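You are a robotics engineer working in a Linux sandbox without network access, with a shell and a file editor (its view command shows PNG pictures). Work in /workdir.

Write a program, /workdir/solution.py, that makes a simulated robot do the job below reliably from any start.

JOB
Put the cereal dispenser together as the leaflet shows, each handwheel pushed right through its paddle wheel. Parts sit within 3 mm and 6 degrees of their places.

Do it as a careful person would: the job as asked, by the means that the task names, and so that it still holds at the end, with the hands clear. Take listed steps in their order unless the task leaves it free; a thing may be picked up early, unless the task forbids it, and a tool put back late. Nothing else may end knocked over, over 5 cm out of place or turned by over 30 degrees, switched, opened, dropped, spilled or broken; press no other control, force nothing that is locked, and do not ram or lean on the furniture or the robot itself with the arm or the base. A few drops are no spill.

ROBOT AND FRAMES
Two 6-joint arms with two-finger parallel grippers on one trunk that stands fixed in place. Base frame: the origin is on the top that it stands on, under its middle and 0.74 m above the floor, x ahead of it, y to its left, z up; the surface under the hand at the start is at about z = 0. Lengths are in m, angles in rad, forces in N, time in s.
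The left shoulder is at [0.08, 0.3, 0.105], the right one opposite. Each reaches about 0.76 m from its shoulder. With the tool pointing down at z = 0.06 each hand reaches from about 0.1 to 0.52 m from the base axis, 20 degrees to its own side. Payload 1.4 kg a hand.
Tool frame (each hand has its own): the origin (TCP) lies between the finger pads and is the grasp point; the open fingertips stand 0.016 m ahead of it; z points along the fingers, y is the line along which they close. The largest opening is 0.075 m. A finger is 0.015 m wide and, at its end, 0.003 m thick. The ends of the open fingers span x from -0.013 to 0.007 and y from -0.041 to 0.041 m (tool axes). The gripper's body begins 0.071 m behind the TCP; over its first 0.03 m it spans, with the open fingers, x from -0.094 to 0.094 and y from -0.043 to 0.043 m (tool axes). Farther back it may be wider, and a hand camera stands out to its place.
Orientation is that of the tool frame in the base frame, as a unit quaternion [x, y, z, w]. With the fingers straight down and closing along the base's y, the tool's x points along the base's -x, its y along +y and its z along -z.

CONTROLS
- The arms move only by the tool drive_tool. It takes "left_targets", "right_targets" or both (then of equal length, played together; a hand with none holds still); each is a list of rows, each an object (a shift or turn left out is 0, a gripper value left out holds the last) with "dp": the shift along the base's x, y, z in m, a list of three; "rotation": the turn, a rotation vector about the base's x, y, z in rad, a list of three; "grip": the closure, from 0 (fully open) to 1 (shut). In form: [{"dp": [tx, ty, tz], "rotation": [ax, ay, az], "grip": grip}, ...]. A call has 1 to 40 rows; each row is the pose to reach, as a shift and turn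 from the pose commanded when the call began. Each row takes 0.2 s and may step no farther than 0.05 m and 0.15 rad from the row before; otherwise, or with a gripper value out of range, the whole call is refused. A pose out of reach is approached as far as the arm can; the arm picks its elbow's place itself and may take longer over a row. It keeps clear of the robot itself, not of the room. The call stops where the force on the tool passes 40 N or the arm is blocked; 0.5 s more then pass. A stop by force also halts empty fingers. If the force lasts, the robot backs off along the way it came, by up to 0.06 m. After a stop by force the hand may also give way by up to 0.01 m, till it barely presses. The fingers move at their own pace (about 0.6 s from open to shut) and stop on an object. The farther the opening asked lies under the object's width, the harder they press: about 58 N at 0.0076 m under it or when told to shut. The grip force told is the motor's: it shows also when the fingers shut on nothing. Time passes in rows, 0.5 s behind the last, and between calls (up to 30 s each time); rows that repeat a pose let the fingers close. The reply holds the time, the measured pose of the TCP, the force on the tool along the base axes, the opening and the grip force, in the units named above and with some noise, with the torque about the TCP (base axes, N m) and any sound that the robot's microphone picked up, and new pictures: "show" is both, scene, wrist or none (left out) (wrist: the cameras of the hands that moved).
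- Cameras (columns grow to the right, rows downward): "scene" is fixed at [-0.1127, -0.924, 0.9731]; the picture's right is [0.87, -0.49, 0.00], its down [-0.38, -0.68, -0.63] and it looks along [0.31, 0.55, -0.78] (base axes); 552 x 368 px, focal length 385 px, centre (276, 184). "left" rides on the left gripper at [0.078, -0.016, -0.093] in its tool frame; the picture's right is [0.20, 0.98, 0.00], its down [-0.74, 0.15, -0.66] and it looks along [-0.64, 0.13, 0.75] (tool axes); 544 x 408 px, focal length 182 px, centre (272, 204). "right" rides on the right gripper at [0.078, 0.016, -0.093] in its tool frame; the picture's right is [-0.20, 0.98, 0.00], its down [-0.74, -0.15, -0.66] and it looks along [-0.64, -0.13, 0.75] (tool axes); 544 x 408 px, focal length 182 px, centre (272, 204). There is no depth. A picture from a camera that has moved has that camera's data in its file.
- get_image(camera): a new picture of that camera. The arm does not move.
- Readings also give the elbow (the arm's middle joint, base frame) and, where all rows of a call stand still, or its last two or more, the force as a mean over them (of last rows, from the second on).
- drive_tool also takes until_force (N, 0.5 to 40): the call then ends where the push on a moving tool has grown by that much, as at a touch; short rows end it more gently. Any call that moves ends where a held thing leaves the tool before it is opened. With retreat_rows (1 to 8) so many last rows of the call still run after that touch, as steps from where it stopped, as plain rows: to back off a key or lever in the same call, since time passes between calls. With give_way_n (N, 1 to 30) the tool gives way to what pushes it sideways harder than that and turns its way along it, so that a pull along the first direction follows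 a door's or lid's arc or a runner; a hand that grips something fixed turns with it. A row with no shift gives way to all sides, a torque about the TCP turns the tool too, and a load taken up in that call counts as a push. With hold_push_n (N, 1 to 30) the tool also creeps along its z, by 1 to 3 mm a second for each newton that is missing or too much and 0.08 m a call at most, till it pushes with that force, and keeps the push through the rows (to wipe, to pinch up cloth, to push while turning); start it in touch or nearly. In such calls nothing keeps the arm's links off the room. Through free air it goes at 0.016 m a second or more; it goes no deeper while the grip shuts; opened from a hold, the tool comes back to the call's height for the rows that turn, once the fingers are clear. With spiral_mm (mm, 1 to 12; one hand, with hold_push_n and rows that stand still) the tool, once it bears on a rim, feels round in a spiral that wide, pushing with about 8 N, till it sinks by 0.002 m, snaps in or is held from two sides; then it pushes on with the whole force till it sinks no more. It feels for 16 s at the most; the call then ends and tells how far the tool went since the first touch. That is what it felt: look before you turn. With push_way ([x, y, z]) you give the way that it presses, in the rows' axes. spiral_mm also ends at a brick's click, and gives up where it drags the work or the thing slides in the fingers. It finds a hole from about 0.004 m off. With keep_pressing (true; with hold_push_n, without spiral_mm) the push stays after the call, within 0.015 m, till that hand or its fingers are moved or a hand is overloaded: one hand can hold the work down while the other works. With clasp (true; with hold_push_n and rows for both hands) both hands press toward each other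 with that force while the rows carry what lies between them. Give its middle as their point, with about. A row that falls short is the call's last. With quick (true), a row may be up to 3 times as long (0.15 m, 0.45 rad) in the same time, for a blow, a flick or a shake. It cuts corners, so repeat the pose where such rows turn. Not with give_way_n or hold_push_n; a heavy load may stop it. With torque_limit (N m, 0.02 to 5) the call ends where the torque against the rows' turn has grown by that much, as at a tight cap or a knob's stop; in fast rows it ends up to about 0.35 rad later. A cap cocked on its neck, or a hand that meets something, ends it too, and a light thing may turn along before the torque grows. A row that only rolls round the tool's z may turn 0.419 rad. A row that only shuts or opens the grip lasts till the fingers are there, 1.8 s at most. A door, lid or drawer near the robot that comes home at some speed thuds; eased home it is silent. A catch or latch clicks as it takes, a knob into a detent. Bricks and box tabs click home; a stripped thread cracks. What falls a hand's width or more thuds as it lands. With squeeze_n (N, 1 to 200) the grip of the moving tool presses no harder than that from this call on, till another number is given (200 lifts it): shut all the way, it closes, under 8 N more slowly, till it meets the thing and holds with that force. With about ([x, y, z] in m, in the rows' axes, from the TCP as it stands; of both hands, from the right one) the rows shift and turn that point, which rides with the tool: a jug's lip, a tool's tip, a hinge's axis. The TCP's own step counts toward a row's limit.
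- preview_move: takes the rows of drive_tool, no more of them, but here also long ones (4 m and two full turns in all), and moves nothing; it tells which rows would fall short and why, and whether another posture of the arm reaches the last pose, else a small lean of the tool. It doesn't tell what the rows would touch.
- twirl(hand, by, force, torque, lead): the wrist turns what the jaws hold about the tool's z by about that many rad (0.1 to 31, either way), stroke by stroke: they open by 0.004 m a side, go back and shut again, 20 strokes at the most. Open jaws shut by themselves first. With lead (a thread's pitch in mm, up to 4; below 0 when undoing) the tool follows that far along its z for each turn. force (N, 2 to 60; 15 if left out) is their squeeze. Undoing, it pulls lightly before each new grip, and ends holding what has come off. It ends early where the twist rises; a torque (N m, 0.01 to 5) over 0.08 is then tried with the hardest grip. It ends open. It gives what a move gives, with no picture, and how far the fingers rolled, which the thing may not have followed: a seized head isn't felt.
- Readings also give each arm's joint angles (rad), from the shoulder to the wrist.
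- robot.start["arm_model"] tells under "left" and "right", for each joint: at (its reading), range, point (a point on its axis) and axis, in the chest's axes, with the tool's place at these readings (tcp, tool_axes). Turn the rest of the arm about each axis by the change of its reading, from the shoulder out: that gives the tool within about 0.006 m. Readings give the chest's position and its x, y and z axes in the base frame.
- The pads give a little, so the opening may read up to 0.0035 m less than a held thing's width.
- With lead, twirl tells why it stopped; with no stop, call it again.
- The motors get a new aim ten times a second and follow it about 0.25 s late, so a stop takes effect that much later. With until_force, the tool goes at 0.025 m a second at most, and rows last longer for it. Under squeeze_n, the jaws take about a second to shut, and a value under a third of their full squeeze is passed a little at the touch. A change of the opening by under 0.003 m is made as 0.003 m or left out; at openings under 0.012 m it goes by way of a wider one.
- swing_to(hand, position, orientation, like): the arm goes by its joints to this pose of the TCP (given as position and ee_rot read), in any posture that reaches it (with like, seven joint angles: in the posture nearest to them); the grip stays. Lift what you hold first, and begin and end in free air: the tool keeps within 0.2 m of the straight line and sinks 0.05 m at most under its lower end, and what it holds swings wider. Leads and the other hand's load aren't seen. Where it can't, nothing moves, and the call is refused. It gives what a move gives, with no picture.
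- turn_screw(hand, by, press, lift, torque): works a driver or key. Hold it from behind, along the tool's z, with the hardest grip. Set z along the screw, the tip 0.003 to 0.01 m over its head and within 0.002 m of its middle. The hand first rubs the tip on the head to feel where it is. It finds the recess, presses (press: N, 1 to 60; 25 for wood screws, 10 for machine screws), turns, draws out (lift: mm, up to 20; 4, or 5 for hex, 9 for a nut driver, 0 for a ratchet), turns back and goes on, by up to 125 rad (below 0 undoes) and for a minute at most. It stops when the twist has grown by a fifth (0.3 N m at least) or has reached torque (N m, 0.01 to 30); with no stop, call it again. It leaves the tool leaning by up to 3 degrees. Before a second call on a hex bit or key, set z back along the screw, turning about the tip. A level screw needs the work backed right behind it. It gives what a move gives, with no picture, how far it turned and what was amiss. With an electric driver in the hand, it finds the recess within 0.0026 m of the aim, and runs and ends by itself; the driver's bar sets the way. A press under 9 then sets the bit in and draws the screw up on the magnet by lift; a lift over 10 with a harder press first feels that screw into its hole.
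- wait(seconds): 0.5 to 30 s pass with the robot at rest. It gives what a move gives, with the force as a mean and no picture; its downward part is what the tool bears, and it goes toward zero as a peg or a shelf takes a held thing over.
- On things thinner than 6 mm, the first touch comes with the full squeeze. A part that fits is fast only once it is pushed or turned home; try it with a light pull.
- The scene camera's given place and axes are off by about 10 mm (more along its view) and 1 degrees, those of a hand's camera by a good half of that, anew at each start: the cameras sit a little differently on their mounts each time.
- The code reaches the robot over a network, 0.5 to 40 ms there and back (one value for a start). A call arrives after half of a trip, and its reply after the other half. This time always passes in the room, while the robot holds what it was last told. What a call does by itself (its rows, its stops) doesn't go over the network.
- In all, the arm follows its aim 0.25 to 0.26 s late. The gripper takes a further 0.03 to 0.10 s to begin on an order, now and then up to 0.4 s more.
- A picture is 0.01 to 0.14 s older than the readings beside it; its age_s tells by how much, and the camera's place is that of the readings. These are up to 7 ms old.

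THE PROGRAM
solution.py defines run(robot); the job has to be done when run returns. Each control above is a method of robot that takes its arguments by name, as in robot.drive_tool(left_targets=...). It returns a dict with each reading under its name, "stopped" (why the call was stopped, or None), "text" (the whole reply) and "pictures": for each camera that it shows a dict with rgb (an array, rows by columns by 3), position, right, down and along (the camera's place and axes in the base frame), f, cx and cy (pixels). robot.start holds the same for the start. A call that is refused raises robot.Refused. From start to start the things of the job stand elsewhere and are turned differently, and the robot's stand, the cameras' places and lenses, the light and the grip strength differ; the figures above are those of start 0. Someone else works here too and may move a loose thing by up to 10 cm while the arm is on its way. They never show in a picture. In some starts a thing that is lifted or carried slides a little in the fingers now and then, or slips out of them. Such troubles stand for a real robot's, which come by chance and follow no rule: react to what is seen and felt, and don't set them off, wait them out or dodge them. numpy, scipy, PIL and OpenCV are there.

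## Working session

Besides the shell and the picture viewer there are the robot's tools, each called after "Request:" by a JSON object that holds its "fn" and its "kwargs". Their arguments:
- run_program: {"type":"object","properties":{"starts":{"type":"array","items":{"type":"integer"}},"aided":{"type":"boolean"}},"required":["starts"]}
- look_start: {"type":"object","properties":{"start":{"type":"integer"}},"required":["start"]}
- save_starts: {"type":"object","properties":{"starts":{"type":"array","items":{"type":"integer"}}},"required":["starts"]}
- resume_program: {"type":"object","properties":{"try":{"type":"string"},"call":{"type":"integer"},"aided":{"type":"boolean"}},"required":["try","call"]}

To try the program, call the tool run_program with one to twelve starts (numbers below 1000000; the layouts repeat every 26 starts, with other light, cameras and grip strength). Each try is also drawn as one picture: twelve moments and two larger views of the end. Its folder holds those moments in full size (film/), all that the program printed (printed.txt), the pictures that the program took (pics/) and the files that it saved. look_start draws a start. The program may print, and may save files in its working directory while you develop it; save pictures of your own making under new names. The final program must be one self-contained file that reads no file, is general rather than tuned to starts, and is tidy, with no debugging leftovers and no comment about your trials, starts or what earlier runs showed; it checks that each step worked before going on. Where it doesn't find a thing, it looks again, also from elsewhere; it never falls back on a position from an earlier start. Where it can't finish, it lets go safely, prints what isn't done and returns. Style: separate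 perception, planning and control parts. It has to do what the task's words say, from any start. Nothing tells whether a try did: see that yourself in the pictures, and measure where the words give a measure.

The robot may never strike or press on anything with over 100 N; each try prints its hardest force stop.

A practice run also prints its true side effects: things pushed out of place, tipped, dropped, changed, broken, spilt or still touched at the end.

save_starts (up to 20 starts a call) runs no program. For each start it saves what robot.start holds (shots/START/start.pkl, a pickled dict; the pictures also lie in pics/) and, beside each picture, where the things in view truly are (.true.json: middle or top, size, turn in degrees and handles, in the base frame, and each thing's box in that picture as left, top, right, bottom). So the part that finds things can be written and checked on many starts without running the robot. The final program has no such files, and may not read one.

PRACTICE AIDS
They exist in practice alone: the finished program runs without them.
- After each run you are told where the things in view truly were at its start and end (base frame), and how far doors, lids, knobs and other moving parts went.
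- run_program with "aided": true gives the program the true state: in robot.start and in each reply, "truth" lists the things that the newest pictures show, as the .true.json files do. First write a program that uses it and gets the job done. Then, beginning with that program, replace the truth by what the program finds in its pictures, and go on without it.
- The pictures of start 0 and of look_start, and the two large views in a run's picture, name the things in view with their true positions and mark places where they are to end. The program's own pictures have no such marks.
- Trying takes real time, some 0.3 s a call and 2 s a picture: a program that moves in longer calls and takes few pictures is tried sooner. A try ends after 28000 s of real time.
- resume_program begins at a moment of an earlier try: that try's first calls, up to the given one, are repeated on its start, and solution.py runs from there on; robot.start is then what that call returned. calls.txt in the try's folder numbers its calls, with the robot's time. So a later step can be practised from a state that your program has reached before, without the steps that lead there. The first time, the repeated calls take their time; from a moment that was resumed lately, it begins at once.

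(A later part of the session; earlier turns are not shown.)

```bash
cd /workdir; cat src/d_parts.py
```

```text
# ======================================================================================
# The parts: how they look, lie and may be held
# ======================================================================================

def turns(rotate, count):
    return turned(rotate(np.arange(count) * 2 * np.pi / count))


class Grasp:
    """The tool's pose in a part's axes, with the width gripped and the opening to come in with.

    A grasp that is only planned keeps the full margins; one that has been made needs just a share of them.
    """

    def __init__(self, pose, width, opening, cost=0.0, margins=1.0):
        self.pose, self.width, self.opening, self.cost, self.margins = pose, width, opening, cost, margins

    def release(self):
        return min(self.opening, self.width + 13 * MM)


def pinches(spot, depth, width, opening, leans, best_lean=0, cost=0.0):
    """Grasps that close along the spot's y, with the fingertips that far below it, at each lean."""
    tip = np.array([(6, 0, 16), (-3, 0, 16), (-11, 0, 11), (-29, 0, -11), (-65, 0, -51)])
    found = []
    for lean in leans:
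        rotation = rot_y(-lean * DEG) @ FINGERS_DOWN
        height = -depth - (tip @ rotation.T)[:, 2].min()
        back = -(rotation @ [-1, 0, 16 - min(depth / 2, 8)])[0]
        found.append(Grasp(spot @ at(back, 0, height, rotation), width * MM, opening * MM, cost + ((lean - best_lean) / 40) ** 2))
    return found


class Kind:
    """What alike parts share.

    Lies are the poses in which such a part rests on the table, the usual one first; marks are spots of a known colour.
    The fingers may come at it slanted sideways by one of the slants; it then tips up as they close. Rescues are
    further grasps for a part that has fallen over.
    """

    def __init__(self, shape, symmetries, lies, grasps, marks=None, slants=(0,), rescues=()):
        self.shape, self.symmetries, self.lies, self.grasps, self.rescues = shape, symmetries, lies, grasps, rescues
        self.slants, self.skin = slants, shape.skin()
        corners = shape.triangles.reshape(-1, 3)
        self.middle = (corners.min(0) + corners.max(0)) / 2
        self.radius = norm(corners - self.middle).max()
        self.marks = marks or [(shape.colour, self.middle)]

    def nearest_lie(self, pose):
        lies = np.concatenate([lie @ self.symmetries for lie in self.lies])
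        return lies[np.argmax(lies[:, 2, :3] @ pose[2, :3])]

    def level(self, pose):
        """The resting pose nearest to a pose."""
        lie = self.nearest_lie(pose)
        turn = pose[:3, :3] @ lie[:3, :3].T
        flat = rot_z(np.arctan2(turn[1, 0] - turn[0, 1], turn[0, 0] + turn[1, 1]))
        return frame(np.r_[pose[:2, 3], lie[2, 3]], flat @ lie[:3, :3])

    def tipped(self, pose, degrees=45):
        return np.max(pose[..., 2, :3] @ (self.lies[0] @ self.symmetries)[:, 2, :3].T) < np.cos(degrees * DEG)

    def grasps_at(self, pose):
        return [*self.grasps, *self.rescues] if self.tipped(pose, 5) else self.grasps

    def slants_at(self, pose):
        return np.array((0, -8, 8, -16, 16) if self.tipped(pose, 5) else self.slants) * DEG

    def headings(self, lie, step):
        """The turns on the table that make a difference to a part that lies like this."""
        alike = np.sum((lie @ self.symmetries @ inverse(lie))[:, 2, 2] > 0.999)
        return np.arange(0, 2 * np.pi / alike - 1e-6, step)


ACROSS = turned(rot_z(np.pi / 2))
WINDOW_X, PIN_X, HOLE_Z, KNOB_RADIUS, KNOB_FACE = 60, 128, 51, 17, -42.3
CHUTE_HEEL = at(0, 29, 16)


def stand_kind():
    s = Shape("steel")
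    s.block(139.7, 62.1, 3.7, 16, bevel=2.8)
    s.keep_clear(140, 62, 0, 20)
    for side in (-1, 1):
        s.block(8.6, 29, 16, 109.4, at(side * PIN_X), caps=(0, 1), unseen=(0,), bevel=0.8)
        s.loft([(circle(4.9, 12), 109.4), (circle(4.9, 12), 130)], at(side * PIN_X), caps=(0, 1), round_sides=True,
               unseen=(0,), bevel=2)
        s.block(89.4, 1.35, 16, 19.8, at(0, side * 43), caps=(0, 1))
        s.block(1.35, 29.4, 16, 19.8, at(side * 103), caps=(0, 1))
        s.block(27.9, 6.3, 5.1, 16.15, at(side * WINDOW_X, -56), colour="green" if side > 0 else "orange")
        s.keep_clear(8.5, 28.5, 18, 110, side * PIN_X)
        s.keep_clear(5, 5, 110, 130, side * PIN_X)
    grasps = [g for side in (-1, 1) for turn in turns(rot_z, 2)
              for g in pinches(at(side * PIN_X, 0, 109.5) @ ACROSS @ turn, 35, 17.2, 45, range(-30, 51, 10))]
    marks = [("orange", np.array([-WINDOW_X, -56, 16]) * MM), ("green", np.array([WINDOW_X, -56, 16]) * MM)]
    return Kind(s, turns(rot_z, 1), [at()], grasps, marks)


def tray_kind():
    s = Shape("black")
    outer, inner = square(100, 39.9, 7.1), square(97.6, 37.5, 4.7)
    s.loft([(outer, 0), (outer, 20), (inner, 20), (inner, 2.5)], round_sides=True, soft=(0, 1, 2), unseen=(3,), bevel=(7.5, 1.1, 1.1, 0))
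    s.keep_clear(100, 40, 0, 2.5)
    s.keep_walls_clear(100, 40, 2.5, 20)
    grasps = [g for turn in turns(rot_z, 2) for x in (0, -15, 15, -45, 45)
              for g in pinches(at(x, 38.8, 20) @ turn, 10.5, 2.5, 30, range(-40, 41, 10), 0, (x / 30) ** 2)]
    grasps += [g for turn in turns(rot_z, 2)
               for g in pinches(at(98.5, 0, 20) @ ACROSS @ turn, 10.5, 2.5, 30, range(-30, 41, 10), 0, 1.5)]
    return Kind(s, turns(rot_z, 2), [at()], grasps, slants=(0, -8, 8, -16, 16))


def bridge_kind():
    s = Shape("black")
    edge = [(-140, -22), (-96, -22), (-96, -36), (-24, -36), (-24, -18), (24, -18), (24, -36), (96, -36), (96, -22), (140, -22)]
    outline = np.array(edge + [(-x, -y) for x, y in edge])
    s.loft([(outline, -5.8), (outline, 5.8)], solid=False)
    for facing in (-1, 1):
        s.plate(24, 18, 6 * facing, facing=facing)
        for side in (-1, 1):
            s.plate(22, 22, 6 * facing, at(side * 118), facing)
            s.mark(circle(5.5, 12), at(side * PIN_X, 0, 6 * facing, rot_x((1 - facing) * np.pi / 2)))
            for bar in (-1, 1):
                s.plate(36, 6.9, 6 * facing, at(side * WINDOW_X, bar * 29.1), facing)
                s.plate(6.9, 22.2, 6 * facing, at(side * WINDOW_X + bar * 29.1), facing)
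    for side in (-1, 1):
        s.loft([(square(22.2, 22.2), 5.8), (square(22.2, 22.2), -5.8)], at(side * WINDOW_X), caps=(1, -1), solid=False)
        for bar in (-1, 1):
            s.keep_clear(36, 6.9, -6, 6, side * WINDOW_X, bar * 29.1)
            s.keep_clear(6.9, 22, -6, 6, side * WINDOW_X + bar * 29.1)
        s.keep_clear(22, 22, -6, 6, side * 118)
    s.keep_clear(24, 18, -6, 6)
    symmetries = np.concatenate([turns(rot_z, 2), turns(rot_z, 2) @ turned(rot_x(np.pi))])
    rescues = pinches(at(z=6), 9, 36, 46, range(-30, 31, 10), -10, 0.7)
    rescues += [g for side in (-1, 1) for x in (-WINDOW_X, WINDOW_X)
                for g in pinches(at(x, side * 29.1, 6), 10.5, 13.8, 28, range(-30, 31, 15), 0, 2.0)]
    return Kind(s, symmetries, [at(z=6)], pinches(at(z=6), 10.5, 36, 58, range(-30, 31, 10), -10),
                slants=(0, -6, 6, -12, 12), rescues=rescues)


def chute_kind():
    s = Shape("white")
    outer, inner, spout, bore = square(29, 29, 3.7), square(25.9, 25.9, 0.5), square(20.4, 20.4, 1), square(17.5, 17.5, 0.5)
    s.loft([(spout, 0), (spout, 16), (outer, 16), (outer, 66), (inner, 66), (inner, 26), (bore, 16), (bore, 0)],
           caps=(0, 0), round_sides=True, unseen=(1, 5, 6))
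    for side in (-1, 1):
        s.mark(circle(4.5, 12), at(0, side * 29, HOLE_Z, rot_x(-side * np.pi / 2)))
    s.keep_walls_clear(29, 29, 16, 66)
    s.keep_clear(21, 21, 0, 16)
    grasps = [g for turn in turns(rot_z, 4)[:2] for g in pinches(at(z=66) @ turn, 22, 58, 75, [*range(-60, 61, 10), 90], 5)]
    grasps += [g for turn in turns(rot_z, 4)[:2] for flip in turns(rot_z, 2)
               for g in pinches(turn @ at(0, 27.5, 66) @ flip, 14, 3.1, 28, range(-20, 21, 10), 0, 2.0)]
    on_side = at(0, 33, 29, rot_x(90 * DEG))
    return Kind(s, turns(rot_z, 2), [at(), on_side, on_side @ ACROSS], grasps)


def paddle_kind():
    s = Shape("red")
    s.loft([(circle(7.3, 12), -25.3), (circle(7.3, 12), 25.3)], ALONG_Y, round_sides=True)
    for turn in turns(rot_z, 6):
        s.block(6.75, 1.1, -19.25, 19.25, ALONG_Y @ turn @ at(14.05))
    for side in (-1, 1):
        s.mark(circle(4.4, 12), at(0, side * 25.3, 0, rot_x(-side * np.pi / 2)))
    s.keep_clear(12, 25, -19, 19)
    s.keep_clear(21, 19, -3, 3)
    symmetries = np.concatenate([turns(rot_y, 6), turns(rot_y, 6) @ turned(rot_z(np.pi))])
    return Kind(s, symmetries, [at(z=18.7), at(0, 0, 26, rot_x(63 * DEG))],
                pinches(at(z=18.5) @ ACROSS, 11, 22.7, 40, range(-40, 51, 10), 0))


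def handwheel_kind(colour):
    s = Shape(colour)
    s.loft([(circle(KNOB_RADIUS), KNOB_FACE), (circle(KNOB_RADIUS), -21.4)], ALONG_Y, round_sides=True, bevel=2.6)
    s.loft([(circle(7, 12), -21.4), (circle(7, 12), -18.7)], ALONG_Y, caps=(0, 1), round_sides=True, unseen=(0,))
    s.loft([(circle(4.07, 12), -18.7), (circle(4.07, 12), 39), (circle(2.7, 12), 42.5)], ALONG_Y, caps=(0, 1),
           round_sides=True, soft=(1, 2), colour="steel")
    s.keep_clear(15, 11, -15, 15, 0, -32)
    s.keep_clear(4, 32, -4, 4, 0, 10.5)
    # The fingers widen to one side; unless they lean well away, that side meets the chute before the shaft is home.
    grasps = [g for turn, leans, cost in ((1, (30, 40, 50), 0), (1, (20,), 0.6), (1, range(-30, 11, 10), 3), (-1, range(-30, 21, 10), 0),
                                          (-1, (30, 40, 50), 3))
              for g in pinches(at(0, -34, 5, rot_z(turn * 90 * DEG)), 11, 34.4, 56, leans, 0, cost)]
    lies = [at(z=KNOB_RADIUS), at(0, 0, -KNOB_FACE, rot_x(90 * DEG))]
    return Kind(s, turns(rot_y, 24), lies, grasps, [(colour, np.array([0, -32, 0]) * MM)])


def hopper_kind():
    s = Shape("haze", clear=True)
    s.loft([(square(half, half), z) for half, z in ((25.5, 0), (25.5, 11.8), (47.5, 39.5), (47.5, 130), (44.6, 130))], caps=(0, 0))
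    s.keep_walls_clear(47.5, 47.5, 30, 130)
    s.keep_clear(28, 28, 0, 30)
    grasps = [g for turn in turns(rot_z, 2) for g in pinches(at(0, 46, 130) @ turn, 24, 2, 30, range(-50, 51, 10), 20)]
    neck = at(25.5, 0, 0, rot_y(90 * DEG))
    rescues = [g for turn in turns(rot_z, 2) for g in pinches(at(0, 46, 130) @ turn @ at(15), 16, 2, 30, (60, 70), 20, 1.0)]
    rescues += pinches(neck @ at(-5), 28, 57, 75, range(-30, 11, 10), 0, 2.5)
    rescues += pinches(neck @ ACROSS @ ACROSS, 28, 57, 75, (20, 30, 40), 40, 2.5)
    return Kind(s, turns(rot_z, 4), [at(), at(0, 65, 47.5, rot_x(90 * DEG))], grasps, rescues=rescues)


def lid_kind(colour):
    s = Shape(colour)
    plug = square(43.7, 43.7, 3.4)
    s.loft([(plug, 0), (plug, 8.4)], round_sides=True, unseen=(1,), bevel=(1.8, 0))
    s.block(48.3, 48.3, 8.4, 11.1, bevel=0.3)
    s.loft([(circle(9.2), 11.1), (circle(9.5), 23.5), (circle(11.8), 28.2), (circle(11.8), 32)], caps=(0, 1), round_sides=True,
           soft=(1, 2), bevel=(0, 0, 0, 0.8))
    s.keep_clear(48.5, 48.5, 0, 10)
    s.keep_clear(9, 9, 10, 32)
    grasps = [g for turn in turns(rot_z, 24)[:6] for g in pinches(at(z=32) @ turn, 17, 22, 48, range(-50, 51, 10), 20)]
    return Kind(s, turns(rot_z, 4), [at()], grasps, [(colour, np.array([0, 0, 11]) * MM)])


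def finger_shape(hand, opening):
    """The fingers as their camera sees them; the carriage and the body only hide."""
    s, half = Shape("finger"), opening / MM / 2
    for side in (-1, 1):
        root = -67 if side == -SIDES[hand] else -61.5
        rings = [(np.array([(6, 0.3), (6, thick), (6 - wide, thick), (6 - wide, hollow)]) + [0, half], z)
                 for z, wide, thick, hollow in ((root, 85, 23.3, 3.2), (-50.5, 71, 23.8, 3.2), (-10.6, 35.4, 7.3, 0.8),
                                                (11, 16.7, 3.3, 0), (16, 8.9, 2.4, -0.2))]
        s.loft([((ring * [1, side])[::side], z) for ring, z in rings], round_sides=True, soft=(4,), unseen=(0, 1, 2, 3))
    count = len(s.edges)
    s.block(8, 20, -80, -60.5, at(-2, -SIDES[hand] * (half - 17)))
    s.block(20, 14, -80, -60, at(-70, SIDES[hand] * (half + 10)))
    s.block(47, 49, -100, -70, at(-44))
    s.edges, s.outline_only = s.edges[:count], s.outline_only[:count]
    return s
```

```bash
cd /workdir; ls runs/096_start416 runs/096_start416/film; grep -h DROP runs/096_*/log.txt | cut -c1-200; cat tools/dropsol2.py
```

```text
runs/096_start416:
calls.txt
cp_1003.pkl
cp_1016.pkl
cp_1026.pkl
cp_1034.pkl
cp_114.pkl
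cp_130.pkl
cp_160.pkl
cp_17.pkl
cp_192.pkl
cp_218.pkl
cp_246.pkl
cp_273.pkl
cp_326.pkl
cp_343.pkl
cp_388.pkl
cp_416.pkl
cp_43.pkl
cp_435.pkl
cp_465.pkl
cp_481.pkl
cp_503.pkl
cp_512.pkl
cp_525.pkl
cp_534.pkl
cp_543.pkl
cp_548.pkl
cp_559.pkl
cp_572.pkl
cp_575.pkl
cp_580.pkl
cp_589.pkl
cp_594.pkl
cp_605.pkl
cp_626.pkl
cp_629.pkl
cp_634.pkl
cp_637.pkl
cp_648.pkl
cp_663.pkl
cp_672.pkl
cp_685.pkl
cp_698.pkl
cp_708.pkl
cp_717.pkl
cp_724.pkl
cp_739.pkl
cp_752.pkl
cp_759.pkl
cp_773.pkl
cp_782.pkl
cp_795.pkl
cp_798.pkl
cp_814.pkl
cp_829.pkl
cp_836.pkl
cp_853.pkl
cp_865.pkl
cp_876.pkl
cp_886.pkl
cp_895.pkl
cp_906.pkl
cp_916.pkl
cp_927.pkl
cp_93.pkl
cp_938.pkl
cp_946.pkl
cp_957.pkl
cp_965.pkl
cp_978.pkl
cp_990.pkl
film
film.png
log.txt
look_0_left.pkl
look_0_right.pkl
look_0_scene.pkl
look_1003_scene.pkl
look_1007_left.pkl
look_1009_left.pkl
look_100_left.pkl
look_1016_scene.pkl
look_1019_left.pkl
look_1026_scene.pkl
look_1029_right.pkl
look_1031_right.pkl
look_1033_right.pkl
look_1034_scene.pkl
look_1038_left.pkl
look_1042_right.pkl
look_1044_right.pkl
look_1045_scene.pkl
look_1049_left.pkl
look_104_left.pkl
look_1050_scene.pkl
look_106_scene.pkl
look_107_left.pkl
look_109_left.pkl
look_114_left.pkl
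look_117_right.pkl
look_119_right.pkl
look_11_right.pkl
look_123_right.pkl
look_128_right.pkl
look_129_right.pkl
look_130_scene.pkl
look_132_right.pkl
look_134_right.pkl
look_136_right.pkl
look_13_right.pkl
look_141_right.pkl
look_143_scene.pkl
look_144_right.pkl
look_146_right.pkl
look_150_right.pkl
look_152_right.pkl
look_154_right.pkl
look_156_right.pkl
look_15_right.pkl
look_160_right.pkl
look_163_left.pkl
look_167_right.pkl
look_169_right.pkl
look_174_right.pkl
look_176_scene.pkl
look_177_right.pkl
look_179_right.pkl
look_17_scene.pkl
look_184_right.pkl
look_186_right.pkl
look_188_right.pkl
look_192_right.pkl
look_194_right.pkl
look_196_right.pkl
look_19_right.pkl
look_200_right.pkl
look_202_scene.pkl
look_203_right.pkl
look_205_right.pkl
look_208_right.pkl
look_210_right.pkl
look_212_right.pkl
look_214_right.pkl
look_218_right.pkl
look_21_right.pkl
look_220_right.pkl
look_222_right.pkl
look_226_right.pkl
look_228_scene.pkl
look_229_right.pkl
look_231_right.pkl
look_235_right.pkl
look_239_right.pkl
look_242_right.pkl
look_246_right.pkl
look_248_right.pkl
look_250_right.pkl
look_255_right.pkl
look_257_scene.pkl
look_258_right.pkl
look_260_right.pkl
look_263_right.pkl
look_265_right.pkl
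look_267_right.pkl
look_269_right.pkl
look_26_right.pkl
look_273_right.pkl
look_276_left.pkl
look_278_left.pkl
look_282_left.pkl
look_284_scene.pkl
look_285_left.pkl
look_287_left.pkl
look_297_left.pkl
look_301_left.pkl
look_305_left.pkl
look_309_left.pkl
look_312_left.pkl
look_314_left.pkl
look_317_left.pkl
look_326_left.pkl
look_329_right.pkl
look_331_right.pkl
look_336_right.pkl
look_341_right.pkl
look_342_right.pkl
look_343_scene.pkl
look_345_right.pkl
look_347_right.pkl
look_349_right.pkl
look_351_right.pkl
look_353_right.pkl
look_357_right.pkl
look_359_scene.pkl
look_360_right.pkl
look_362_right.pkl
look_365_right.pkl
look_367_right.pkl
look_371_right.pkl
look_373_right.pkl
look_375_right.pkl
look_379_right.pkl
look_388_right.pkl
look_390_right.pkl
look_392_right.pkl
look_396_right.pkl
look_398_scene.pkl
look_399_right.pkl
look_39_right.pkl
look_401_right.pkl
look_404_right.pkl
look_407_right.pkl
look_409_right.pkl
look_414_right.pkl
look_416_right.pkl
look_418_right.pkl
look_420_right.pkl
look_425_right.pkl
look_427_scene.pkl
look_428_right.pkl
look_430_right.pkl
look_435_right.pkl
look_437_right.pkl
look_439_right.pkl
look_43_right.pkl
look_444_right.pkl
look_446_scene.pkl
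look_447_right.pkl
look_449_right.pkl
look_452_right.pkl
look_456_right.pkl
look_458_right.pkl
look_45_right.pkl
look_463_right.pkl
look_465_right.pkl
look_467_right.pkl
look_469_right.pkl
look_474_right.pkl
look_479_right.pkl
look_47_right.pkl
look_480_right.pkl
look_481_scene.pkl
look_483_right.pkl
look_485_right.pkl
look_487_right.pkl
look_490_left.pkl
look_492_left.pkl
look_495_right.pkl
look_498_left.pkl
look_49_right.pkl
look_4_left.pkl
look_502_right.pkl
look_503_scene.pkl
look_505_right.pkl
look_512_scene.pkl
look_514_right.pkl
look_516_right.pkl
look_518_right.pkl
look_525_scene.pkl
look_527_right.pkl
look_534_scene.pkl
look_536_right.pkl
look_543_scene.pkl
look_545_right.pkl
look_547_right.pkl
look_548_scene.pkl
look_54_right.pkl
look_552_left.pkl
look_556_right.pkl
look_558_right.pkl
look_559_scene.pkl
look_561_right.pkl
look_563_right.pkl
look_565_right.pkl
look_56_scene.pkl
look_572_scene.pkl
look_574_right.pkl
look_575_scene.pkl
look_577_right.pkl
look_579_right.pkl
look_57_right.pkl
look_580_scene.pkl
look_582_right.pkl
look_589_scene.pkl
look_591_right.pkl
look_593_right.pkl
look_594_scene.pkl
look_598_left.pkl
look_59_right.pkl
look_602_right.pkl
look_604_right.pkl
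look_605_scene.pkl
look_609_left.pkl
look_613_right.pkl
look_615_right.pkl
look_617_right.pkl
look_619_right.pkl
look_626_scene.pkl
look_628_right.pkl
look_629_scene.pkl
look_631_right.pkl
look_633_right.pkl
look_634_scene.pkl
look_636_right.pkl
look_637_scene.pkl
look_641_left.pkl
look_645_right.pkl
look_647_right.pkl
look_648_scene.pkl
look_64_right.pkl
look_652_left.pkl
look_654_left.pkl
look_656_left.pkl
look_663_scene.pkl
look_665_left.pkl
look_672_scene.pkl
look_676_right.pkl
look_678_right.pkl
look_685_scene.pkl
look_689_left.pkl
look_691_left.pkl
look_698_scene.pkl
look_6_left.pkl
look_701_left.pkl
look_708_scene.pkl
look_70_right.pkl
look_710_left.pkl
look_717_scene.pkl
look_721_right.pkl
look_723_right.pkl
look_724_scene.pkl
look_728_left.pkl
look_730_left.pkl
look_732_left.pkl
look_739_scene.pkl
look_743_right.pkl
look_745_right.pkl
look_74_right.pkl
look_752_scene.pkl
look_754_right.pkl
look_756_right.pkl
look_758_right.pkl
look_759_scene.pkl
look_763_left.pkl
look_765_left.pkl
look_767_left.pkl
look_76_right.pkl
look_773_scene.pkl
look_776_left.pkl
look_782_scene.pkl
look_786_right.pkl
look_788_right.pkl
look_795_scene.pkl
look_797_right.pkl
look_798_scene.pkl
look_802_left.pkl
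look_805_right.pkl
look_807_right.pkl
look_80_right.pkl
look_814_scene.pkl
look_818_left.pkl
look_820_left.pkl
look_822_left.pkl
look_829_scene.pkl
look_82_right.pkl
look_833_right.pkl
look_835_right.pkl
look_836_scene.pkl
look_840_left.pkl
look_844_right.pkl
look_846_right.pkl
look_853_scene.pkl
look_857_left.pkl
look_859_left.pkl
look_865_scene.pkl
look_867_left.pkl
look_869_left.pkl
look_876_scene.pkl
look_878_left.pkl
look_87_right.pkl
look_880_left.pkl
look_886_scene.pkl
look_888_left.pkl
look_895_scene.pkl
look_897_left.pkl
look_899_left.pkl
look_89_right.pkl
look_906_scene.pkl
look_908_left.pkl
look_910_left.pkl
look_916_scene.pkl
look_918_left.pkl
look_920_left.pkl
look_927_scene.pkl
look_929_left.pkl
look_931_left.pkl
look_938_scene.pkl
look_93_right.pkl
look_940_left.pkl
look_946_scene.pkl
look_948_left.pkl
look_950_left.pkl
look_957_scene.pkl
look_959_left.pkl
look_965_scene.pkl
look_969_right.pkl
look_96_left.pkl
look_971_right.pkl
look_978_scene.pkl
look_982_left.pkl
look_984_left.pkl
look_98_left.pkl
look_990_scene.pkl
look_994_right.pkl
look_996_right.pkl
look_9_right.pkl
moves.pkl
pics
printed.txt
solution.py

runs/096_start416/film:
00_0s.png
01_291s.png
02_875s.png
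03_1288s.png
04_1517s.png
05_1796s.png
06_2062s.png
07_2223s.png
08_2348s.png
09_2511s.png
10_2671s.png
11_2763s.png
124   303 DROP bridge [307. -67. 188.] over 0.18
337   757 DROP green handwheel [ 214. -395.  157.] over 0.10
475  1016 DROP orange lid [ 322. -201.  361.] over 0.52
107   231 DROP bridge [309. 229. 160.] over 0.11
337   675 DROP green handwheel [ 283. -242.  226.] over 0.57
545  1142 DROP green lid [ 346. -289.  357.] over 0.14
 76   148 DROP orange handwheel [272. 206.  71.] over 0.24
105   212 DROP tray [ 360. -422.  188.] over 0.30
141   327 DROP bridge [298. -15. 234.] over 0.21
301   688 DROP paddle wheel [249.   3. 238.] over 0.30
566  1234 DROP green lid [ 335. -344.  351.] over 0.09
156   367 DROP bridge [345. -69. 169.] over 0.21
348   843 DROP paddle wheel [ 313. -199.  211.] over 0.52
 75   150 DROP tray [ 357. -452.  181.] over 0.13
310   674 DROP orange handwheel [ 246. -170.  158.] over 0.10
 98   206 DROP tray [ 338. -457.  187.] over 0.10
340   697 DROP orange handwheel [223. -59. 163.] over 0.14
540  1141 DROP green lid [ 269. -326.  362.] over 0.48
102   197 DROP tray [ 325. -390.  177.] over 0.36
383   812 DROP green handwheel [ 228. -278.  176.] over 0.10
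565  1180 DROP green lid [ 317. -375.  340.] over 0.34
exec(open('/workdir/tools/dev.py').read())
def inject(robot,groups):
    rng=np.random.default_rng(int(abs(robot.start['left_position'][0]*1e4+robot.start['right_position'][2]*1e5))); left=[g[rng.integers(len(g))] for g in groups]; near=Hand.carry_near
    def carry_near(self,part,place):
        if part.name in left:
            goal=shifted(place.pose,place.way)@inverse(part.local); body=self.body()
            path=Route(body,self.tool.joints(),joints_for(self.name,goal)).find()
            if path is not None:
                path=dense(path,0.01); poses=tool_pose(self.name,path)@part.local
                room=Room({p:x for p,x in self.world.layout().items() if not (p.seated() and p.name!='tray')},self.world.rests,fixed=False)
                over=(room.floor_gaps(carry(poses,part.kind.skin))<1e-3).mean(1)
                ok=np.flatnonzero((over>0.08)&(over<0.7)&(apart(poses,place.pose)>0.05))
                if len(ok):
                    k=max(rng.choice(ok),1); left.remove(part.name); self.arm.travel(path[:k+1],body)
                    log('DROP',part.name,(part.middle()/MM).round(),'over %.2f'%over[k])
                    self.arm.grip(part.grasp.release()); self.arm.grip(part.grasp.release()); self.arm.grip(0.0)
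                    raise Trouble('the held thing left the tool (on purpose)')
        near(self,part,place)
    Hand.carry_near=carry_near
def run(robot):
    inject(robot,[['tray','bridge','bridge'],['chute','paddle wheel','orange handwheel','green handwheel'],['orange lid','green lid']]); dev_run(robot)
```

View /workdir/runs/096_start416/film/11_2763s.png

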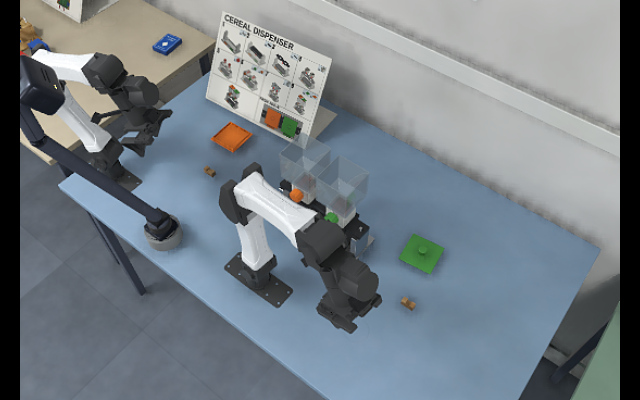

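```bash
cd /workdir; cat src/g_sight.py; cat src/f_world.py
```

```text
# ======================================================================================
# Perception: following and finding the parts in a picture
# ======================================================================================

FIT_FLOOR, FINGER_FLOOR = spread(0.2, 0.12), spread(0.5, 1.0)
STRAYS = {"held": [spread((3, 0.4, 3), (0.7, 5, 0.7)), spread((7, 1, 7), (2.5, 14, 2.5))],
          "lying": [spread((3, 3, 0.3), (0.3, 0.3, 3)), spread((10, 10, 0.3), (0.3, 0.3, 10))],
          "seated": [spread(2, 3), spread(6, 8)]}
ENOUGH_SUPPORT = {"haze": 0.3, "steel": 0.33}
PROP = 0.012


def convincing(fit, strictness=1.0):
    enough = ENOUGH_SUPPORT.get(fit.shape.colour, 0.33) * strictness
    return fit.size >= 14 and fit.support >= enough and not fit.unproven.any()


class Sight:
    """One picture, from the scene camera or a hand's."""

    def __init__(self, world, name, picture):
        self.world, self.name, self.view, self.camera = world, name, View(picture, world.casts[name]), world.cameras[name]
        self.tool = world.tools.get(name)
        self.fits = {}

    def seen(self, pose):
        return inverse(self.camera.pose()) @ pose

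    def calibrate_mount(self):
        """Learns from the fingers' outline how the camera sits on its gripper; it is least sure along its view."""
        believed, fingers = self.camera.local, finger_shape(self.name, self.tool.opening)
        held = [Screen(part.kind.shape, self.seen(part.pose())) for part in self.world.known() if part.parent is self.tool]
        deviation = np.sqrt(np.diag(self.world.belief.covariance)[self.camera.slots][2])
        tries = []
        for depth in (0, -1.8, 1.8) if deviation > 3 * MM else (0,):
            self.camera.local = believed @ frame(depth * deviation * UP)
            twists = self.tool.twists() - adjoint(self.camera.local) @ self.camera.twists()
            doubt = self.world.belief.doubt(twists, FINGER_FLOOR)
            tries.append((Fit(self.view, fingers, inverse(self.camera.local), doubt, held), self.camera.local, twists))
        fit, local, twists = max(tries, key=lambda entry: entry[0].evidence)
        self.camera.local = local if convincing(fit, 1.3) else believed
        if convincing(fit, 1.3):
            self.world.belief.learn(twists, fit, FINGER_FLOOR)
        return fit

    def mask_robot(self, cell=4):
        view, balls = self.view, []
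        for hand, tool in self.world.tools.items():
            centres, radii = arm_balls(hand, tool.joints(), tool.opening)
            balls += list(np.c_[centres, radii + 9 * MM][-len(LINK_RADII) if hand == self.name else 0:])
            balls += [np.r_[arm_chain(hand, tool.joints())[0][1], 0.075], np.r_[arm_root(hand) - 0.06 * UP, 0.055]]
        centres, radii = carry(self.seen(at()), np.array(balls)[:, :3]), np.array(balls)[:, 3]
        rays = unit(view.rays(np.mgrid[0:view.size[0]:cell, 0:view.size[1]:cell].T + cell / 2)).astype(np.float32)
        along = rays @ centres.T.astype(np.float32)
        touched = (along > 0) & (along ** 2 > norm(centres) ** 2 - radii ** 2) & (norm(centres) > 1.05 * radii)
        depths = np.where(touched, along * rays[..., 2:], 9.0).min(-1).astype(np.float32)
        depths = cv2.resize(depths, view.size, interpolation=cv2.INTER_NEAREST)
        if self.tool:
            gripper = np.zeros(depths.shape, np.uint8)
            view.paint(gripper, carry(inverse(self.camera.local), finger_shape(self.name, self.tool.opening).triangles), 1)
            depths[cv2.dilate(gripper, np.ones((3, 3), np.uint8)) > 0] = 0
        view.cover_with(depths)

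    def in_view(self, part):
        """Roughly how many pixels across the part looks, or 0 if it is out of the picture."""
        middle = carry(self.seen(part.pose()), part.kind.middle)
        slack = np.arcsin(min(part.kind.radius / norm(middle), 1))
        inside = np.all(np.arctan2(np.abs(middle[:2]), middle[2]) < np.arctan(self.view.size / 2 / self.view.f) + slack)
        return 2 * self.view.f * slack * inside

    def screens(self, part):
        mine = carry(self.seen(part.pose()), part.kind.middle)
        found = []
        for other in self.world.known():
            pose = self.seen(other.pose())
            middle = carry(pose, other.kind.middle)
            gap = norm(unit(middle) - unit(mine)) - other.kind.radius / norm(middle) - part.kind.radius / norm(mine)
            if other is not part and gap < 0.1 and not (part.kind.shape.clear and other.kind is part.kind and other.parent is None):
                found.append(Screen(other.kind.shape, pose))
        return found

    def errors(self, part):
        """The twist of a part against the camera for each of the belief's errors."""
        return part.twists() - adjoint(inverse(self.seen(part.pose()))) @ self.camera.twists()

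    def fit(self, part, stray=np.zeros(6), aligned=False):
        doubt = self.world.belief.doubt(self.errors(part), FIT_FLOOR) + part.looseness(stray)
        fit = Fit(self.view, part.kind.shape, self.seen(part.pose()), doubt, self.screens(part), aligned)
        fit.unproven &= not part.seated()
        return fit

    def learn(self, part, fit):
        self.world.belief.learn(self.errors(part), fit, FIT_FLOOR)
        self.fits[part] = fit
        part.credit += fit.evidence
        if self.tool:
            part.misses, part.sightings = 0, part.sightings + 1
        if part.name == "chute" and not part.seated():
            self.check_holes(part)

    def check_holes(self, chute):
        """A chute looks alike from all four sides but for the holes in two walls, which break their even shading."""
        pose = self.seen(chute.pose())
        screens = [Screen(chute.kind.shape, pose)] + self.screens(chute)
        x, z = np.mgrid[-14:15:2, -10:11:2].reshape(2, -1)
        core, smooth = np.hypot(x, z) < 5, np.c_[x ** 0, x, z, x * x, x * z, z * z]
        for k, turn in enumerate(turns(rot_z, 4)):
            for face, rough, weight in ((29.1, 0.06, 1.0), (25.8, 0.13, 0.4)):
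                spots = carry(pose @ turn, np.c_[x, np.full(len(x), face), HOLE_Z + z] * MM)
                shown, pixels = self.view.shows(spots), self.view.pixels(spots)
                for screen in screens:
                    shown[shown] = ~screen.hides(spots[shown])
                sharpness = np.linalg.svd(np.linalg.lstsq(smooth[:, :3], pixels, rcond=None)[0][1:])[1][1]
                if shown[core].all() and shown.mean() > 0.7 and sharpness > 0.22:
                    shades = self.view.sample(self.view.logs, pixels)
                    uneven = norm(shades - smooth @ np.linalg.lstsq(smooth[shown], shades[shown], rcond=None)[0])[core]
                    vote = 2 * ramp(np.log(np.sqrt(np.mean(uneven ** 2)) / rough + 1e-6), -0.6, 0.6) - 1
                    chute.holes_seen += (-1) ** k * vote * weight * min(sharpness / 0.6, 1)
        if chute.holes_seen < 0:
            chute.turn_axes(ACROSS)
            chute.holes_seen *= -1

    def strays(self, part, fit):
        """Ways in which a part may have moved: its pose against its parent, the doubt of that, and how unlikely it is."""
        here, (near, far) = part.local, STRAYS["held" if part.held() else "seated" if part.parent else "lying"]
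        found = [(here, near, 1), (here, far, 2)] + [(part.home, 0.4 * near, 1)] * part.seated()
        if part.held():
            down = unit(-part.parent.pose()[2, :3] * [1, 0, 1])
            found += [(shifted(here, down * slide * MM), 0.4 * near, 1) for slide in (4, 8)]
        if part.held() and not convincing(fit):
            found += [(turned(rot_y(angle * DEG)) @ here, far, 3) for angle in (-50, -25, 25, 50)]
        if fit.support > 0.2 and (part.held() or not part.kind.shape.clear):
            slides = [here @ frame(axis * slide * MM) for axis in np.eye(3)[fit.unproven] for slide in range(-96, 97, 12)]
            fixed = 1 if part.held() else 2
            found += [(pose, near, 2) for pose in slides if abs(pose[fixed, 3] - here[fixed, 3]) < 0.3 * apart(pose, here)]
        return found

    def track_stray(self, part, fit):
        """Takes the part to have moved if that suits the picture clearly better, along the unproven axes if there are any."""
        merit = (lambda tried: tried.proofs[fit.unproven].min()) if fit.unproven.any() else lambda tried: tried.evidence
        here = part.local
        best, least = (here, np.zeros(6)), max(merit(fit), 0)
        for part.local, stray, unlikely in self.strays(part, fit):
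            if part.parent is None and apart(part.local, here) > 0.02 and not self.world.has_room(part):
                continue
            moved = self.fit(part, stray)
            same_size = min(fit.size / max(moved.size, 1), 1) if convincing(fit, 1.15) else 1
            weighed = (same_size * merit(moved) - 1 - 2 * unlikely) / (1 + 0.12 * unlikely)
            if convincing(moved, 1.15) and moved.size > (80 if part.kind.shape.clear else 30) and weighed > least:
                best, least = (part.local, stray), weighed
        part.local = best[0]
        part.loosen(best[1])
        return self.fit(part) if best[1].any() else fit

    def follow(self, part, watched):
        """Corrects the belief by where the part shows. A watched one, or a loose one that fits badly, may have moved."""
        fit = self.fit(part)
        plain, poor = fit.size > 40 and fit.contour.share_seen > 0.45, not convincing(fit, 1.15)
        if part.seated():
            doubted = watched and (part.suspect or not self.world.bears(part)) and (poor or not part.kind.shape.clear)
        else:
            doubted = watched or plain and poor
        if doubted:
            fit = self.track_stray(part, fit)
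        if self.tool:
            part.belied = fit.size > 40 and not convincing(fit, 0.7)
        bound_there = part.seated() and fit.size > 150 if part.kind.shape.clear else part.held()
        if convincing(fit, 0.88 if bound_there else 1.0):
            self.learn(part, fit)
        elif plain:
            part.misses += 1
            part.credit -= 0.2 * fit.size
        return fit

    def unexplained(self, colour, part):
        """The pixels of this colour that belong to neither the robot nor another known part."""
        taken = (self.view.cover < 0.25).astype(np.uint8)
        for other in self.world.known():
            if other is not part and other in self.fits and (other.kind is part.kind or not other.kind.shape.clear):
                self.view.paint(taken, carry(self.seen(other.pose()), other.kind.shape.triangles), 1)
        taken = cv2.dilate(taken, np.ones((5, 5), np.uint8))
        return (self.view.colours[colour] > 0.5) & (taken == 0) & (self.view.cover > 8)

    def on_table(self, pixels, height):
        pose = self.camera.pose()
        rays = self.view.rays(pixels) @ pose[:3, :3].T
        return pose[:3, 3] + rays * ((height - pose[2, 3]) / np.minimum(rays[..., 2:], -1e-3))

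    def seeds(self, part, colour, height):
        """Places at that height over the table where a patch of the colour shows."""
        mask = self.unexplained(colour, part)
        spots = self.on_table(np.c_[columns, rows], height)[:, :2]
        mask[rows, columns] = open_table(spots)
        scale = lambda spot: self.view.f / carry(self.seen(at()), spot)[..., 2].clip(0.05)
        if colour == "haze":
            grid = np.mgrid[0.08:0.57:0.045, -0.8:0.35:0.045, height:1:9].reshape(3, -1).T
            grid = grid[self.view.shows(carry(self.seen(at()), grid)) & (scale(grid) > 270) & open_table(grid[:, :2])]
            pixels = self.view.pixels(carry(self.seen(at()), grid))
            if not len(grid):
                return []
            filled = self.view.sample(cv2.blur(mask.astype(np.float32), (21, 21)), pixels)
            return [grid[k] for k in np.argsort(-filled)[:24] if filled[k] > 0.25]
        _, _, stats, centres = cv2.connectedComponentsWithStats(mask.astype(np.uint8))
        spots = self.on_table(centres[1:], height)
        areas = stats[1:, cv2.CC_STAT_AREA] / scale(spots) ** 2
        fitting = (areas > 1e-4) & (areas < 6 * part.kind.radius ** 2) & (stats[1:, cv2.CC_STAT_AREA] > 15)
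        return [spots[k] for k in np.argsort(-areas) if fitting[k]][:6]

    def guesses(self, part, lies):
        """Poses in which the part might lie by the patches of its colour, the likeliest first."""
        kind, ranked = part.kind, []
        step = np.clip(0.012 / kind.radius, 6 * DEG, 20 * DEG)
        for lie in lies:
            for colour, mark in kind.marks:
                mark = carry(lie, mark)
                for seed in self.seeds(part, colour, mark[2]):
                    distance = carry(self.seen(at()), seed)[2]
                    shifts = shift_grid(np.clip(self.view.f * min(0.5 * kind.radius, 0.03) / distance, 5, 40), 9)
                    best = (0.0, None)
                    for yaw in kind.headings(lie, step):
                        pose = frame(seed - rot_z(yaw) @ mark, rot_z(yaw)) @ lie
                        contour = Contour(self.view, kind.shape, self.seen(pose), [], 50)
                        if contour.share_seen > 0.3 and len(contour.points) > 10:
                            scores = contour.likeness(shifts) / np.sqrt(contour.length.sum())
                            if scores.max() > best[0]:
                                pixel = self.view.pixels(carry(self.seen(at()), seed)) + shifts[scores.argmax()]
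                                best = (scores.max(), shifted(pose, self.on_table(pixel, mark[2]) - seed))
                    if best[1] is not None:
                        ranked.append(best)
        return [pose for _, pose in sorted(ranked, key=lambda guess: -guess[0])]

    def propped(self, part, guess):
        """Poses that look like a resting one, but in which the part leans on something or lies on top of it."""
        middle = carry(guess, part.kind.middle)
        ray = self.camera.pose()[:3, 3] - middle
        found = [shifted(guess, ray * 2.5 * PROP / ray[2])]
        for way in (way for way in np.r_[guess[:3, :3].T, -guess[:3, :3].T] if abs(way[2]) < 0.1):
            slope = min(PROP / np.max((carry(guess, part.kind.skin) - middle) @ way), 0.5)
            found.append(frame(middle + ray * PROP / ray[2], rot_exp(slope * np.cross(way, UP))) @ frame(-middle) @ guess)
        return found

    def rate(self, part, guess, propped):
        """Fits a part near a guess. Tells the fit's merit, which is nil if the part cannot be there."""
        part.lay(guess, 8, 6, propped)
        mistaken = not self.tool and any(kind is part.kind and apart(pose, guess) < 0.04 for kind, pose in self.world.bare_spots)
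        if mistaken or not (propped or self.world.has_room(part)):
            return 0.0, None
        fit = self.fit(part, aligned=not propped)
        likely = convincing(fit, 1.2) and fit.contour.share_seen > 0.3 and open_table((self.camera.pose() @ fit.pose)[:2, 3])
        return likely * (0.8 * fit.evidence - 35 if propped else max(fit.evidence, 1e-3)), fit
< truncated lines 254-282 >
....parent or part in parts}
        screens = {part: Screen(part.kind.shape, pose) for part, pose in poses.items()}
        return np.array([Contour(self.views[hand], part.kind.shape, poses[part],
                                 [screens[other] for other in screens if other is not part], 40).length.sum() for part in parts])

    def look(self, camera, watched=()):
        return self.study(camera, self.robot.get_image(camera=camera)["pictures"][camera], watched)

    def study(self, camera, picture, watched=()):
        sight = Sight(self.world, camera, picture)
        if sight.tool:
            sight.calibrate_mount()
        sight.mask_robot()
        self.views[camera] = sight.view
        faint = lambda part: part.kind.shape.colour in ENOUGH_SUPPORT
        for part in sorted(self.world.known(), key=lambda part: (part in watched, faint(part), -sight.in_view(part))):
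            if sight.in_view(part) > 15 and (sight.tool or not part.kind.shape.clear):
                sight.follow(part, part in watched)
        absent = set()
        for part in sorted(self.world.parts, key=lambda part: (faint(part), not part.known)):
            if any(other.parent is part for other in sight.fits):
                part.misses = 0
            astray = part.known and part.misses and part.parent is None and part not in sight.fits
            if (astray or not part.known) and (sight.tool or not part.kind.shape.clear):
                if part.kind in absent or not sight.find(part):
                    absent.add(part.kind)
                    if part.known and part.misses > 1 and sight.tool:
                        self.world.forget(part)
        self.world.drop_phantoms()
        return sight


# ======================================================================================
# Perception: what is believed about the arms, the cameras and the parts (a Kalman filter)
# ======================================================================================

class Belief:
    """The joint covariance of the errors of everything that is estimated."""

    def __init__(self):
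        self.covariance, self.members = np.zeros((0, 0)), []

    def enrol(self, member, deviations):
        start = len(self.covariance)
        self.covariance = np.pad(self.covariance, (0, len(deviations)))
        self.members.append(member)
        slots = slice(start, len(self.covariance))
        self.covariance[slots, slots] = np.diag(deviations ** 2)
        return slots

    def change(self, slots, mapping, added):
        self.covariance[slots] = mapping @ self.covariance[slots]
        self.covariance[:, slots] = self.covariance[:, slots] @ mapping.T
        self.covariance[slots, slots] += added

    def doubt(self, twists, floor):
        return twists @ self.covariance @ twists.T + np.diag(floor ** 2)

    def learn(self, twists, fit, floor):
        weights, pull = fit.likelihood()
        gain = self.covariance @ twists.T @ np.linalg.inv(np.eye(6) + weights @ self.doubt(twists, floor))
        self.covariance -= gain @ weights @ twists @ self.covariance
        self.covariance = (self.covariance + self.covariance.T) / 2
        change = gain @ pull
        for member in self.members:
            member.correct(change[member.slots])


class Node:
    """A pose that is estimated relative to its parent, or to the robot's base if it has none."""

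    def __init__(self, belief, parent, local, deviations):
        self.belief, self.parent, self.local = belief, parent, local
        self.slots = belief.enrol(self, deviations)

    def pose(self):
        return self.local if self.parent is None else self.parent.pose() @ self.local

    def twists(self):
        """The twist of this pose, in its own axes, for each of the belief's errors."""
        if self.parent is None:
            out = np.zeros((6, len(self.belief.covariance)))
        else:
            out = adjoint(inverse(self.local)) @ self.parent.twists()
        out[:, self.slots] += np.eye(6)
        return out

    def correct(self, change):
        self.local = nudged(self.local, change)

    def looseness(self, deviations):
        """The covariance of a doubt given in the parent's axes; what a tool holds turns about the fingers."""
        back = inverse(self.local)
        root = adjoint(back if isinstance(self.parent, Tool) else turned(back[:3, :3])) * deviations
        return root @ root.T

    def loosen(self, deviations, kept=1.0):
        self.belief.change(self.slots, kept * np.eye(6), self.looseness(deviations))

    def put(self, parent, local, deviations):
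        self.parent, self.local = parent, local
        self.loosen(deviations, kept=0.0)


class Tool:
    """Where a tool truly is: its joints read wrong by a fixed part and by one that changes with posture."""

    FIXED = np.array([1.5, 1.5, 1.5, 1.8, 1.8, 2.5]) * DEG
    CHANGING = np.array([0.2, 0.3, 0.3, 0.35, 0.35, 0.35]) * DEG

    def __init__(self, belief, hand, q, opening):
        self.belief, self.hand, self.q, self.opening = belief, hand, q, opening
        self.errors = np.zeros(12)
        self.slots = belief.enrol(self, np.r_[self.FIXED, self.CHANGING])

    def misreading(self):
        return self.errors[:6] + self.errors[6:]

    def joints(self):
        return self.q + self.misreading()

    def pose(self):
        return tool_pose(self.hand, self.joints())

    def spare(self, q):
        """The joints' room in a true posture; their stops go by the readings."""
        return joint_room(q - self.misreading())

    def twists(self):
        out = np.zeros((6, len(self.belief.covariance)))
        out[:, self.slots] = np.tile(jacobian(self.hand, self.joints(), self.pose()), 2)
        return out

    def correct(self, change):
        self.errors += change

    def moved(self, q, opening):
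        kept = np.exp(-min(0.02, 4 * norm(q - self.q)) - norm(q - self.q) / 1.2)
        self.errors[6:] *= kept
        changing = slice(self.slots.start + 6, self.slots.stop)
        self.belief.change(changing, kept * np.eye(6), np.diag(self.CHANGING ** 2 * (1 - kept ** 2)))
        self.q, self.opening = q, opening


class Part(Node):
    """A part of the dispenser. Its parent is the tool that holds it or the part that it sits on."""

    def __init__(self, belief, name, kind):
        super().__init__(belief, None, at(), np.zeros(6))
        self.name, self.kind, self.known = name, kind, False
        self.misses = self.sightings = self.credit = self.holes_seen = self.times_moved = 0
        self.grasp = self.home = None
        self.fallen = self.belied = self.suspect = False

    def held(self):
        return isinstance(self.parent, Tool)

    def seated(self):
        return isinstance(self.parent, Part)

    def middle(self):
        return carry(self.pose(), self.kind.middle)

    def lay(self, pose, shift, turn, propped=False):
        """Believes the part to lie on the table, or propped up by something, within that many millimetres and degrees."""
        self.put(None, pose, spread((shift, shift, 7), (6, 6, turn)) if propped else spread((shift, shift, 0.3), (0.3, 0.3, turn)))
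        self.known, self.misses = True, 0

    def sit(self, support, home, play):
        """Believes the part to sit in its place on another one, which may have shifted a little as it went in."""
        self.put(support, home, play)
        self.home, self.known, self.misses = home, True, 0
        support.loosen(spread((1, 1, 0), (0, 0, 0.3)))

    def tip(self, edge):
        """Allows for a seated part having been pushed along its y, and tipped over an edge that runs along its x."""
        twist = adjoint(edge)[:, 3] * 2.5 * DEG
        self.loosen(spread((0.7, 1.5, 0), (0, 0, 0.7)))
        self.belief.change(self.slots, np.eye(6), np.outer(twist, twist))

    def settle(self):
        """Believes a seated part to stand upright again. Tells how far it was tipped."""
        error, level = offset(self.home, self.local), np.array([1.0, 1, 0, 0, 0, 1])
        self.local = nudged(self.home, level * error)
        self.belief.change(self.slots, np.diag(level), np.diag(spread(0.3, 0.2) ** 2))
        return norm(error[3:5])

    def unseat(self):
        """Believes the part to hang loosely where it is."""
        self.put(None, self.pose(), spread(2, 2))

    def relabel(self, pose, wanted):
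        """Takes that one of its alike orientations which brings the pose nearest to the wanted one."""
        self.turn_axes(self.kind.symmetries[np.argmin(angle_between(pose @ self.kind.symmetries, wanted))])

    def turn_axes(self, turn):
        self.local = self.local @ turn
        self.belief.change(self.slots, adjoint(inverse(turn)), 0.0)

    def overlaps(self, other):
        points = carry(inverse(other.pose()) @ self.pose(), self.kind.skin)
        low, high = other.kind.skin.min(0) + 4 * MM, other.kind.skin.max(0) - 4 * MM
        return np.mean(np.all((points > low - [0, 0, 0.01]) & (points < high), 1)) > 0.12


def joints_read(reply, hand):
    """The posture as the motors read it; the tool's pose tells it more steadily than the joints' angles."""
    return joints_for(hand, frame(reply[hand + "_position"], Rotation.from_quat(reply[hand + "_ee_rot"]).as_matrix()))


TABLE_LOW, TABLE_HIGH = np.array([-0.06, -0.92]), np.array([0.6, 0.41])
LEAFLET_X, LEAFLET_Y, SPARE_HOPPERS = 0.47, -0.25, 2


def open_table(spots, margin=0.0):
    """Whether places on the table are clear of the robot's trunk and, by the margin, of where the leaflet stands."""
    behind = (spots[..., 0] > LEAFLET_X - margin) & (spots[..., 1] > LEAFLET_Y)
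    return np.all((spots > TABLE_LOW) & (spots < TABLE_HIGH), -1) & (norm(spots) > 0.07) & ~behind


def colour_cast(view):
    """How the light and the camera tint a picture, as logarithms of red, green and blue; the blue table tells that."""
    pixels, place = np.mgrid[0:view.size[0]:4, 0:view.size[1]:4].reshape(2, -1).T, view.told_pose[:3, 3]
    rays, shades = view.rays(pixels) @ view.told_pose[:3, :3].T, view.logs[pixels[:, 1], pixels[:, 0]]
    spots = place - rays * place[2] / np.minimum(rays[:, 2:], -1e-3)
    shades = shades[open_table(spots[:, :2]) & (shades.mean(1) > 4.2)]
    if len(shades) < 50:
        return np.zeros(3)
    blue = shades[:, 2] - shades[:, 0]
    cast = np.median(shades[np.abs(blue - np.percentile(blue, 75)) < 0.06], 0) - [-TABLE_BLUE / 2, 0.02, TABLE_BLUE / 2]
    return cast - cast.mean()


class World:
    """Everything that is believed. At first it has room for more hoppers than there are, as they are easily mistaken."""

    def __init__(self, start):
        self.belief = Belief()
        self.tools = {hand: Tool(self.belief, hand, joints_read(start, hand), start[hand + "_finger_gap"]) for hand in SIDES}
        views = {name: View(start["pictures"][name]) for name in ("scene", *SIDES)}
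        self.casts = {name: colour_cast(view) for name, view in views.items()}
        self.cameras = {"scene": Node(self.belief, None, views["scene"].told_pose, spread((9, 9, 15), 1.0))}
        for hand, tool in self.tools.items():
            mount = inverse(tool.pose()) @ views[hand].told_pose
            self.cameras[hand] = Node(self.belief, tool, mount, spread((4.5, 4.5, 7), 0.55))
        chute, paddle, hopper = chute_kind(), paddle_kind(), hopper_kind()
        kinds = [("stand", stand_kind()), ("tray", tray_kind()), ("bridge", bridge_kind())]
        for colour in ("orange", "green"):
            kinds += [("chute", chute), ("paddle wheel", paddle), ("hopper", hopper),
                      (colour + " handwheel", handwheel_kind(colour)), (colour + " lid", lid_kind(colour))]
        self.parts = [Part(self.belief, name, kind) for name, kind in kinds + SPARE_HOPPERS * [("hopper", hopper)]]
        self.rests, self.setbacks, self.bare_spots, self.caution = [], [], [], 1.0

    def note(self, reply):
        for hand, tool in self.tools.items():
            tool.moved(joints_read(reply, hand), reply[hand + "_finger_gap"])

    def named(self, name):
        return [part for part in self.parts if part.name == name]

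    def known(self):
        return [part for part in self.parts if part.known]

    def held(self):
        return [part for part in self.parts if part.held()]

    def bears(self, part):
        return any(other.parent is part for other in self.parts)

    def has_room(self, part):
        """Whether a part on the table would be clear of the other parts where it is believed to lie."""
        others = [other for other in self.known() if other is not part and not other.held() and not other.misses]
        return not any(part.overlaps(other) or other.overlaps(part) for other in others)

    def lose(self, part):
        """Believes a part to have fallen from where it was, with all that it bore."""
        for other in self.parts:
            if other.parent is part:
                self.lose(other)
        part.put(None, part.pose(), spread(50, 30))
        part.known, part.fallen = False, True

    def hear_fall(self):
        """What has landed with a thud may have been one of the towers on the bridge, or may have struck one."""
        for part in self.named("chute") + self.named("hopper"):
            part.suspect |= part.seated()

    def forget(self, part):
        """Notes that a hand's camera has not found a part where it was believed to lie."""
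        part.known = False
        self.bare_spots.append((part.kind, part.pose()))

    def drop_phantoms(self):
        """A hopper cannot stand in the leaflet, and of two alike parts that seem to lie in one place one has yet to be found."""
        for part in self.named("hopper"):
            if part.known and part.parent is None and not open_table(part.middle()[:2], -0.015):
                self.forget(part)
        for pair in combinations([part for part in self.known() if part.parent is None], 2):
            if pair[0].kind is pair[1].kind and norm(pair[0].middle() - pair[1].middle()) < 0.6 * pair[0].kind.radius:
                min(pair, key=lambda part: part.credit).known = False

    def best_hoppers(self):
        """The two likeliest; one that seems to stand right at the leaflet may be no more than the lines printed on it."""
        merit = lambda part: part.credit * part.known * (1 if open_table(part.middle()[:2], 0.035) else 0.1)
        return sorted(self.named("hopper"), key=merit, reverse=True)[:2]

    def drop_spares(self):
        self.parts = [part for part in self.parts if part.name != "hopper" or part in self.best_hoppers()]

    def missing(self):
        """The parts whose places are not known for sure."""
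        parts = [part for part in self.parts if part.name != "hopper"] + self.best_hoppers()
        return [part for part in parts if not part.known or part.misses and part.parent is None or part.sightings < 1 + part.kind.shape.clear]

    def layout(self):
        return {part: part.pose() for part in self.known() if not part.held()}
```

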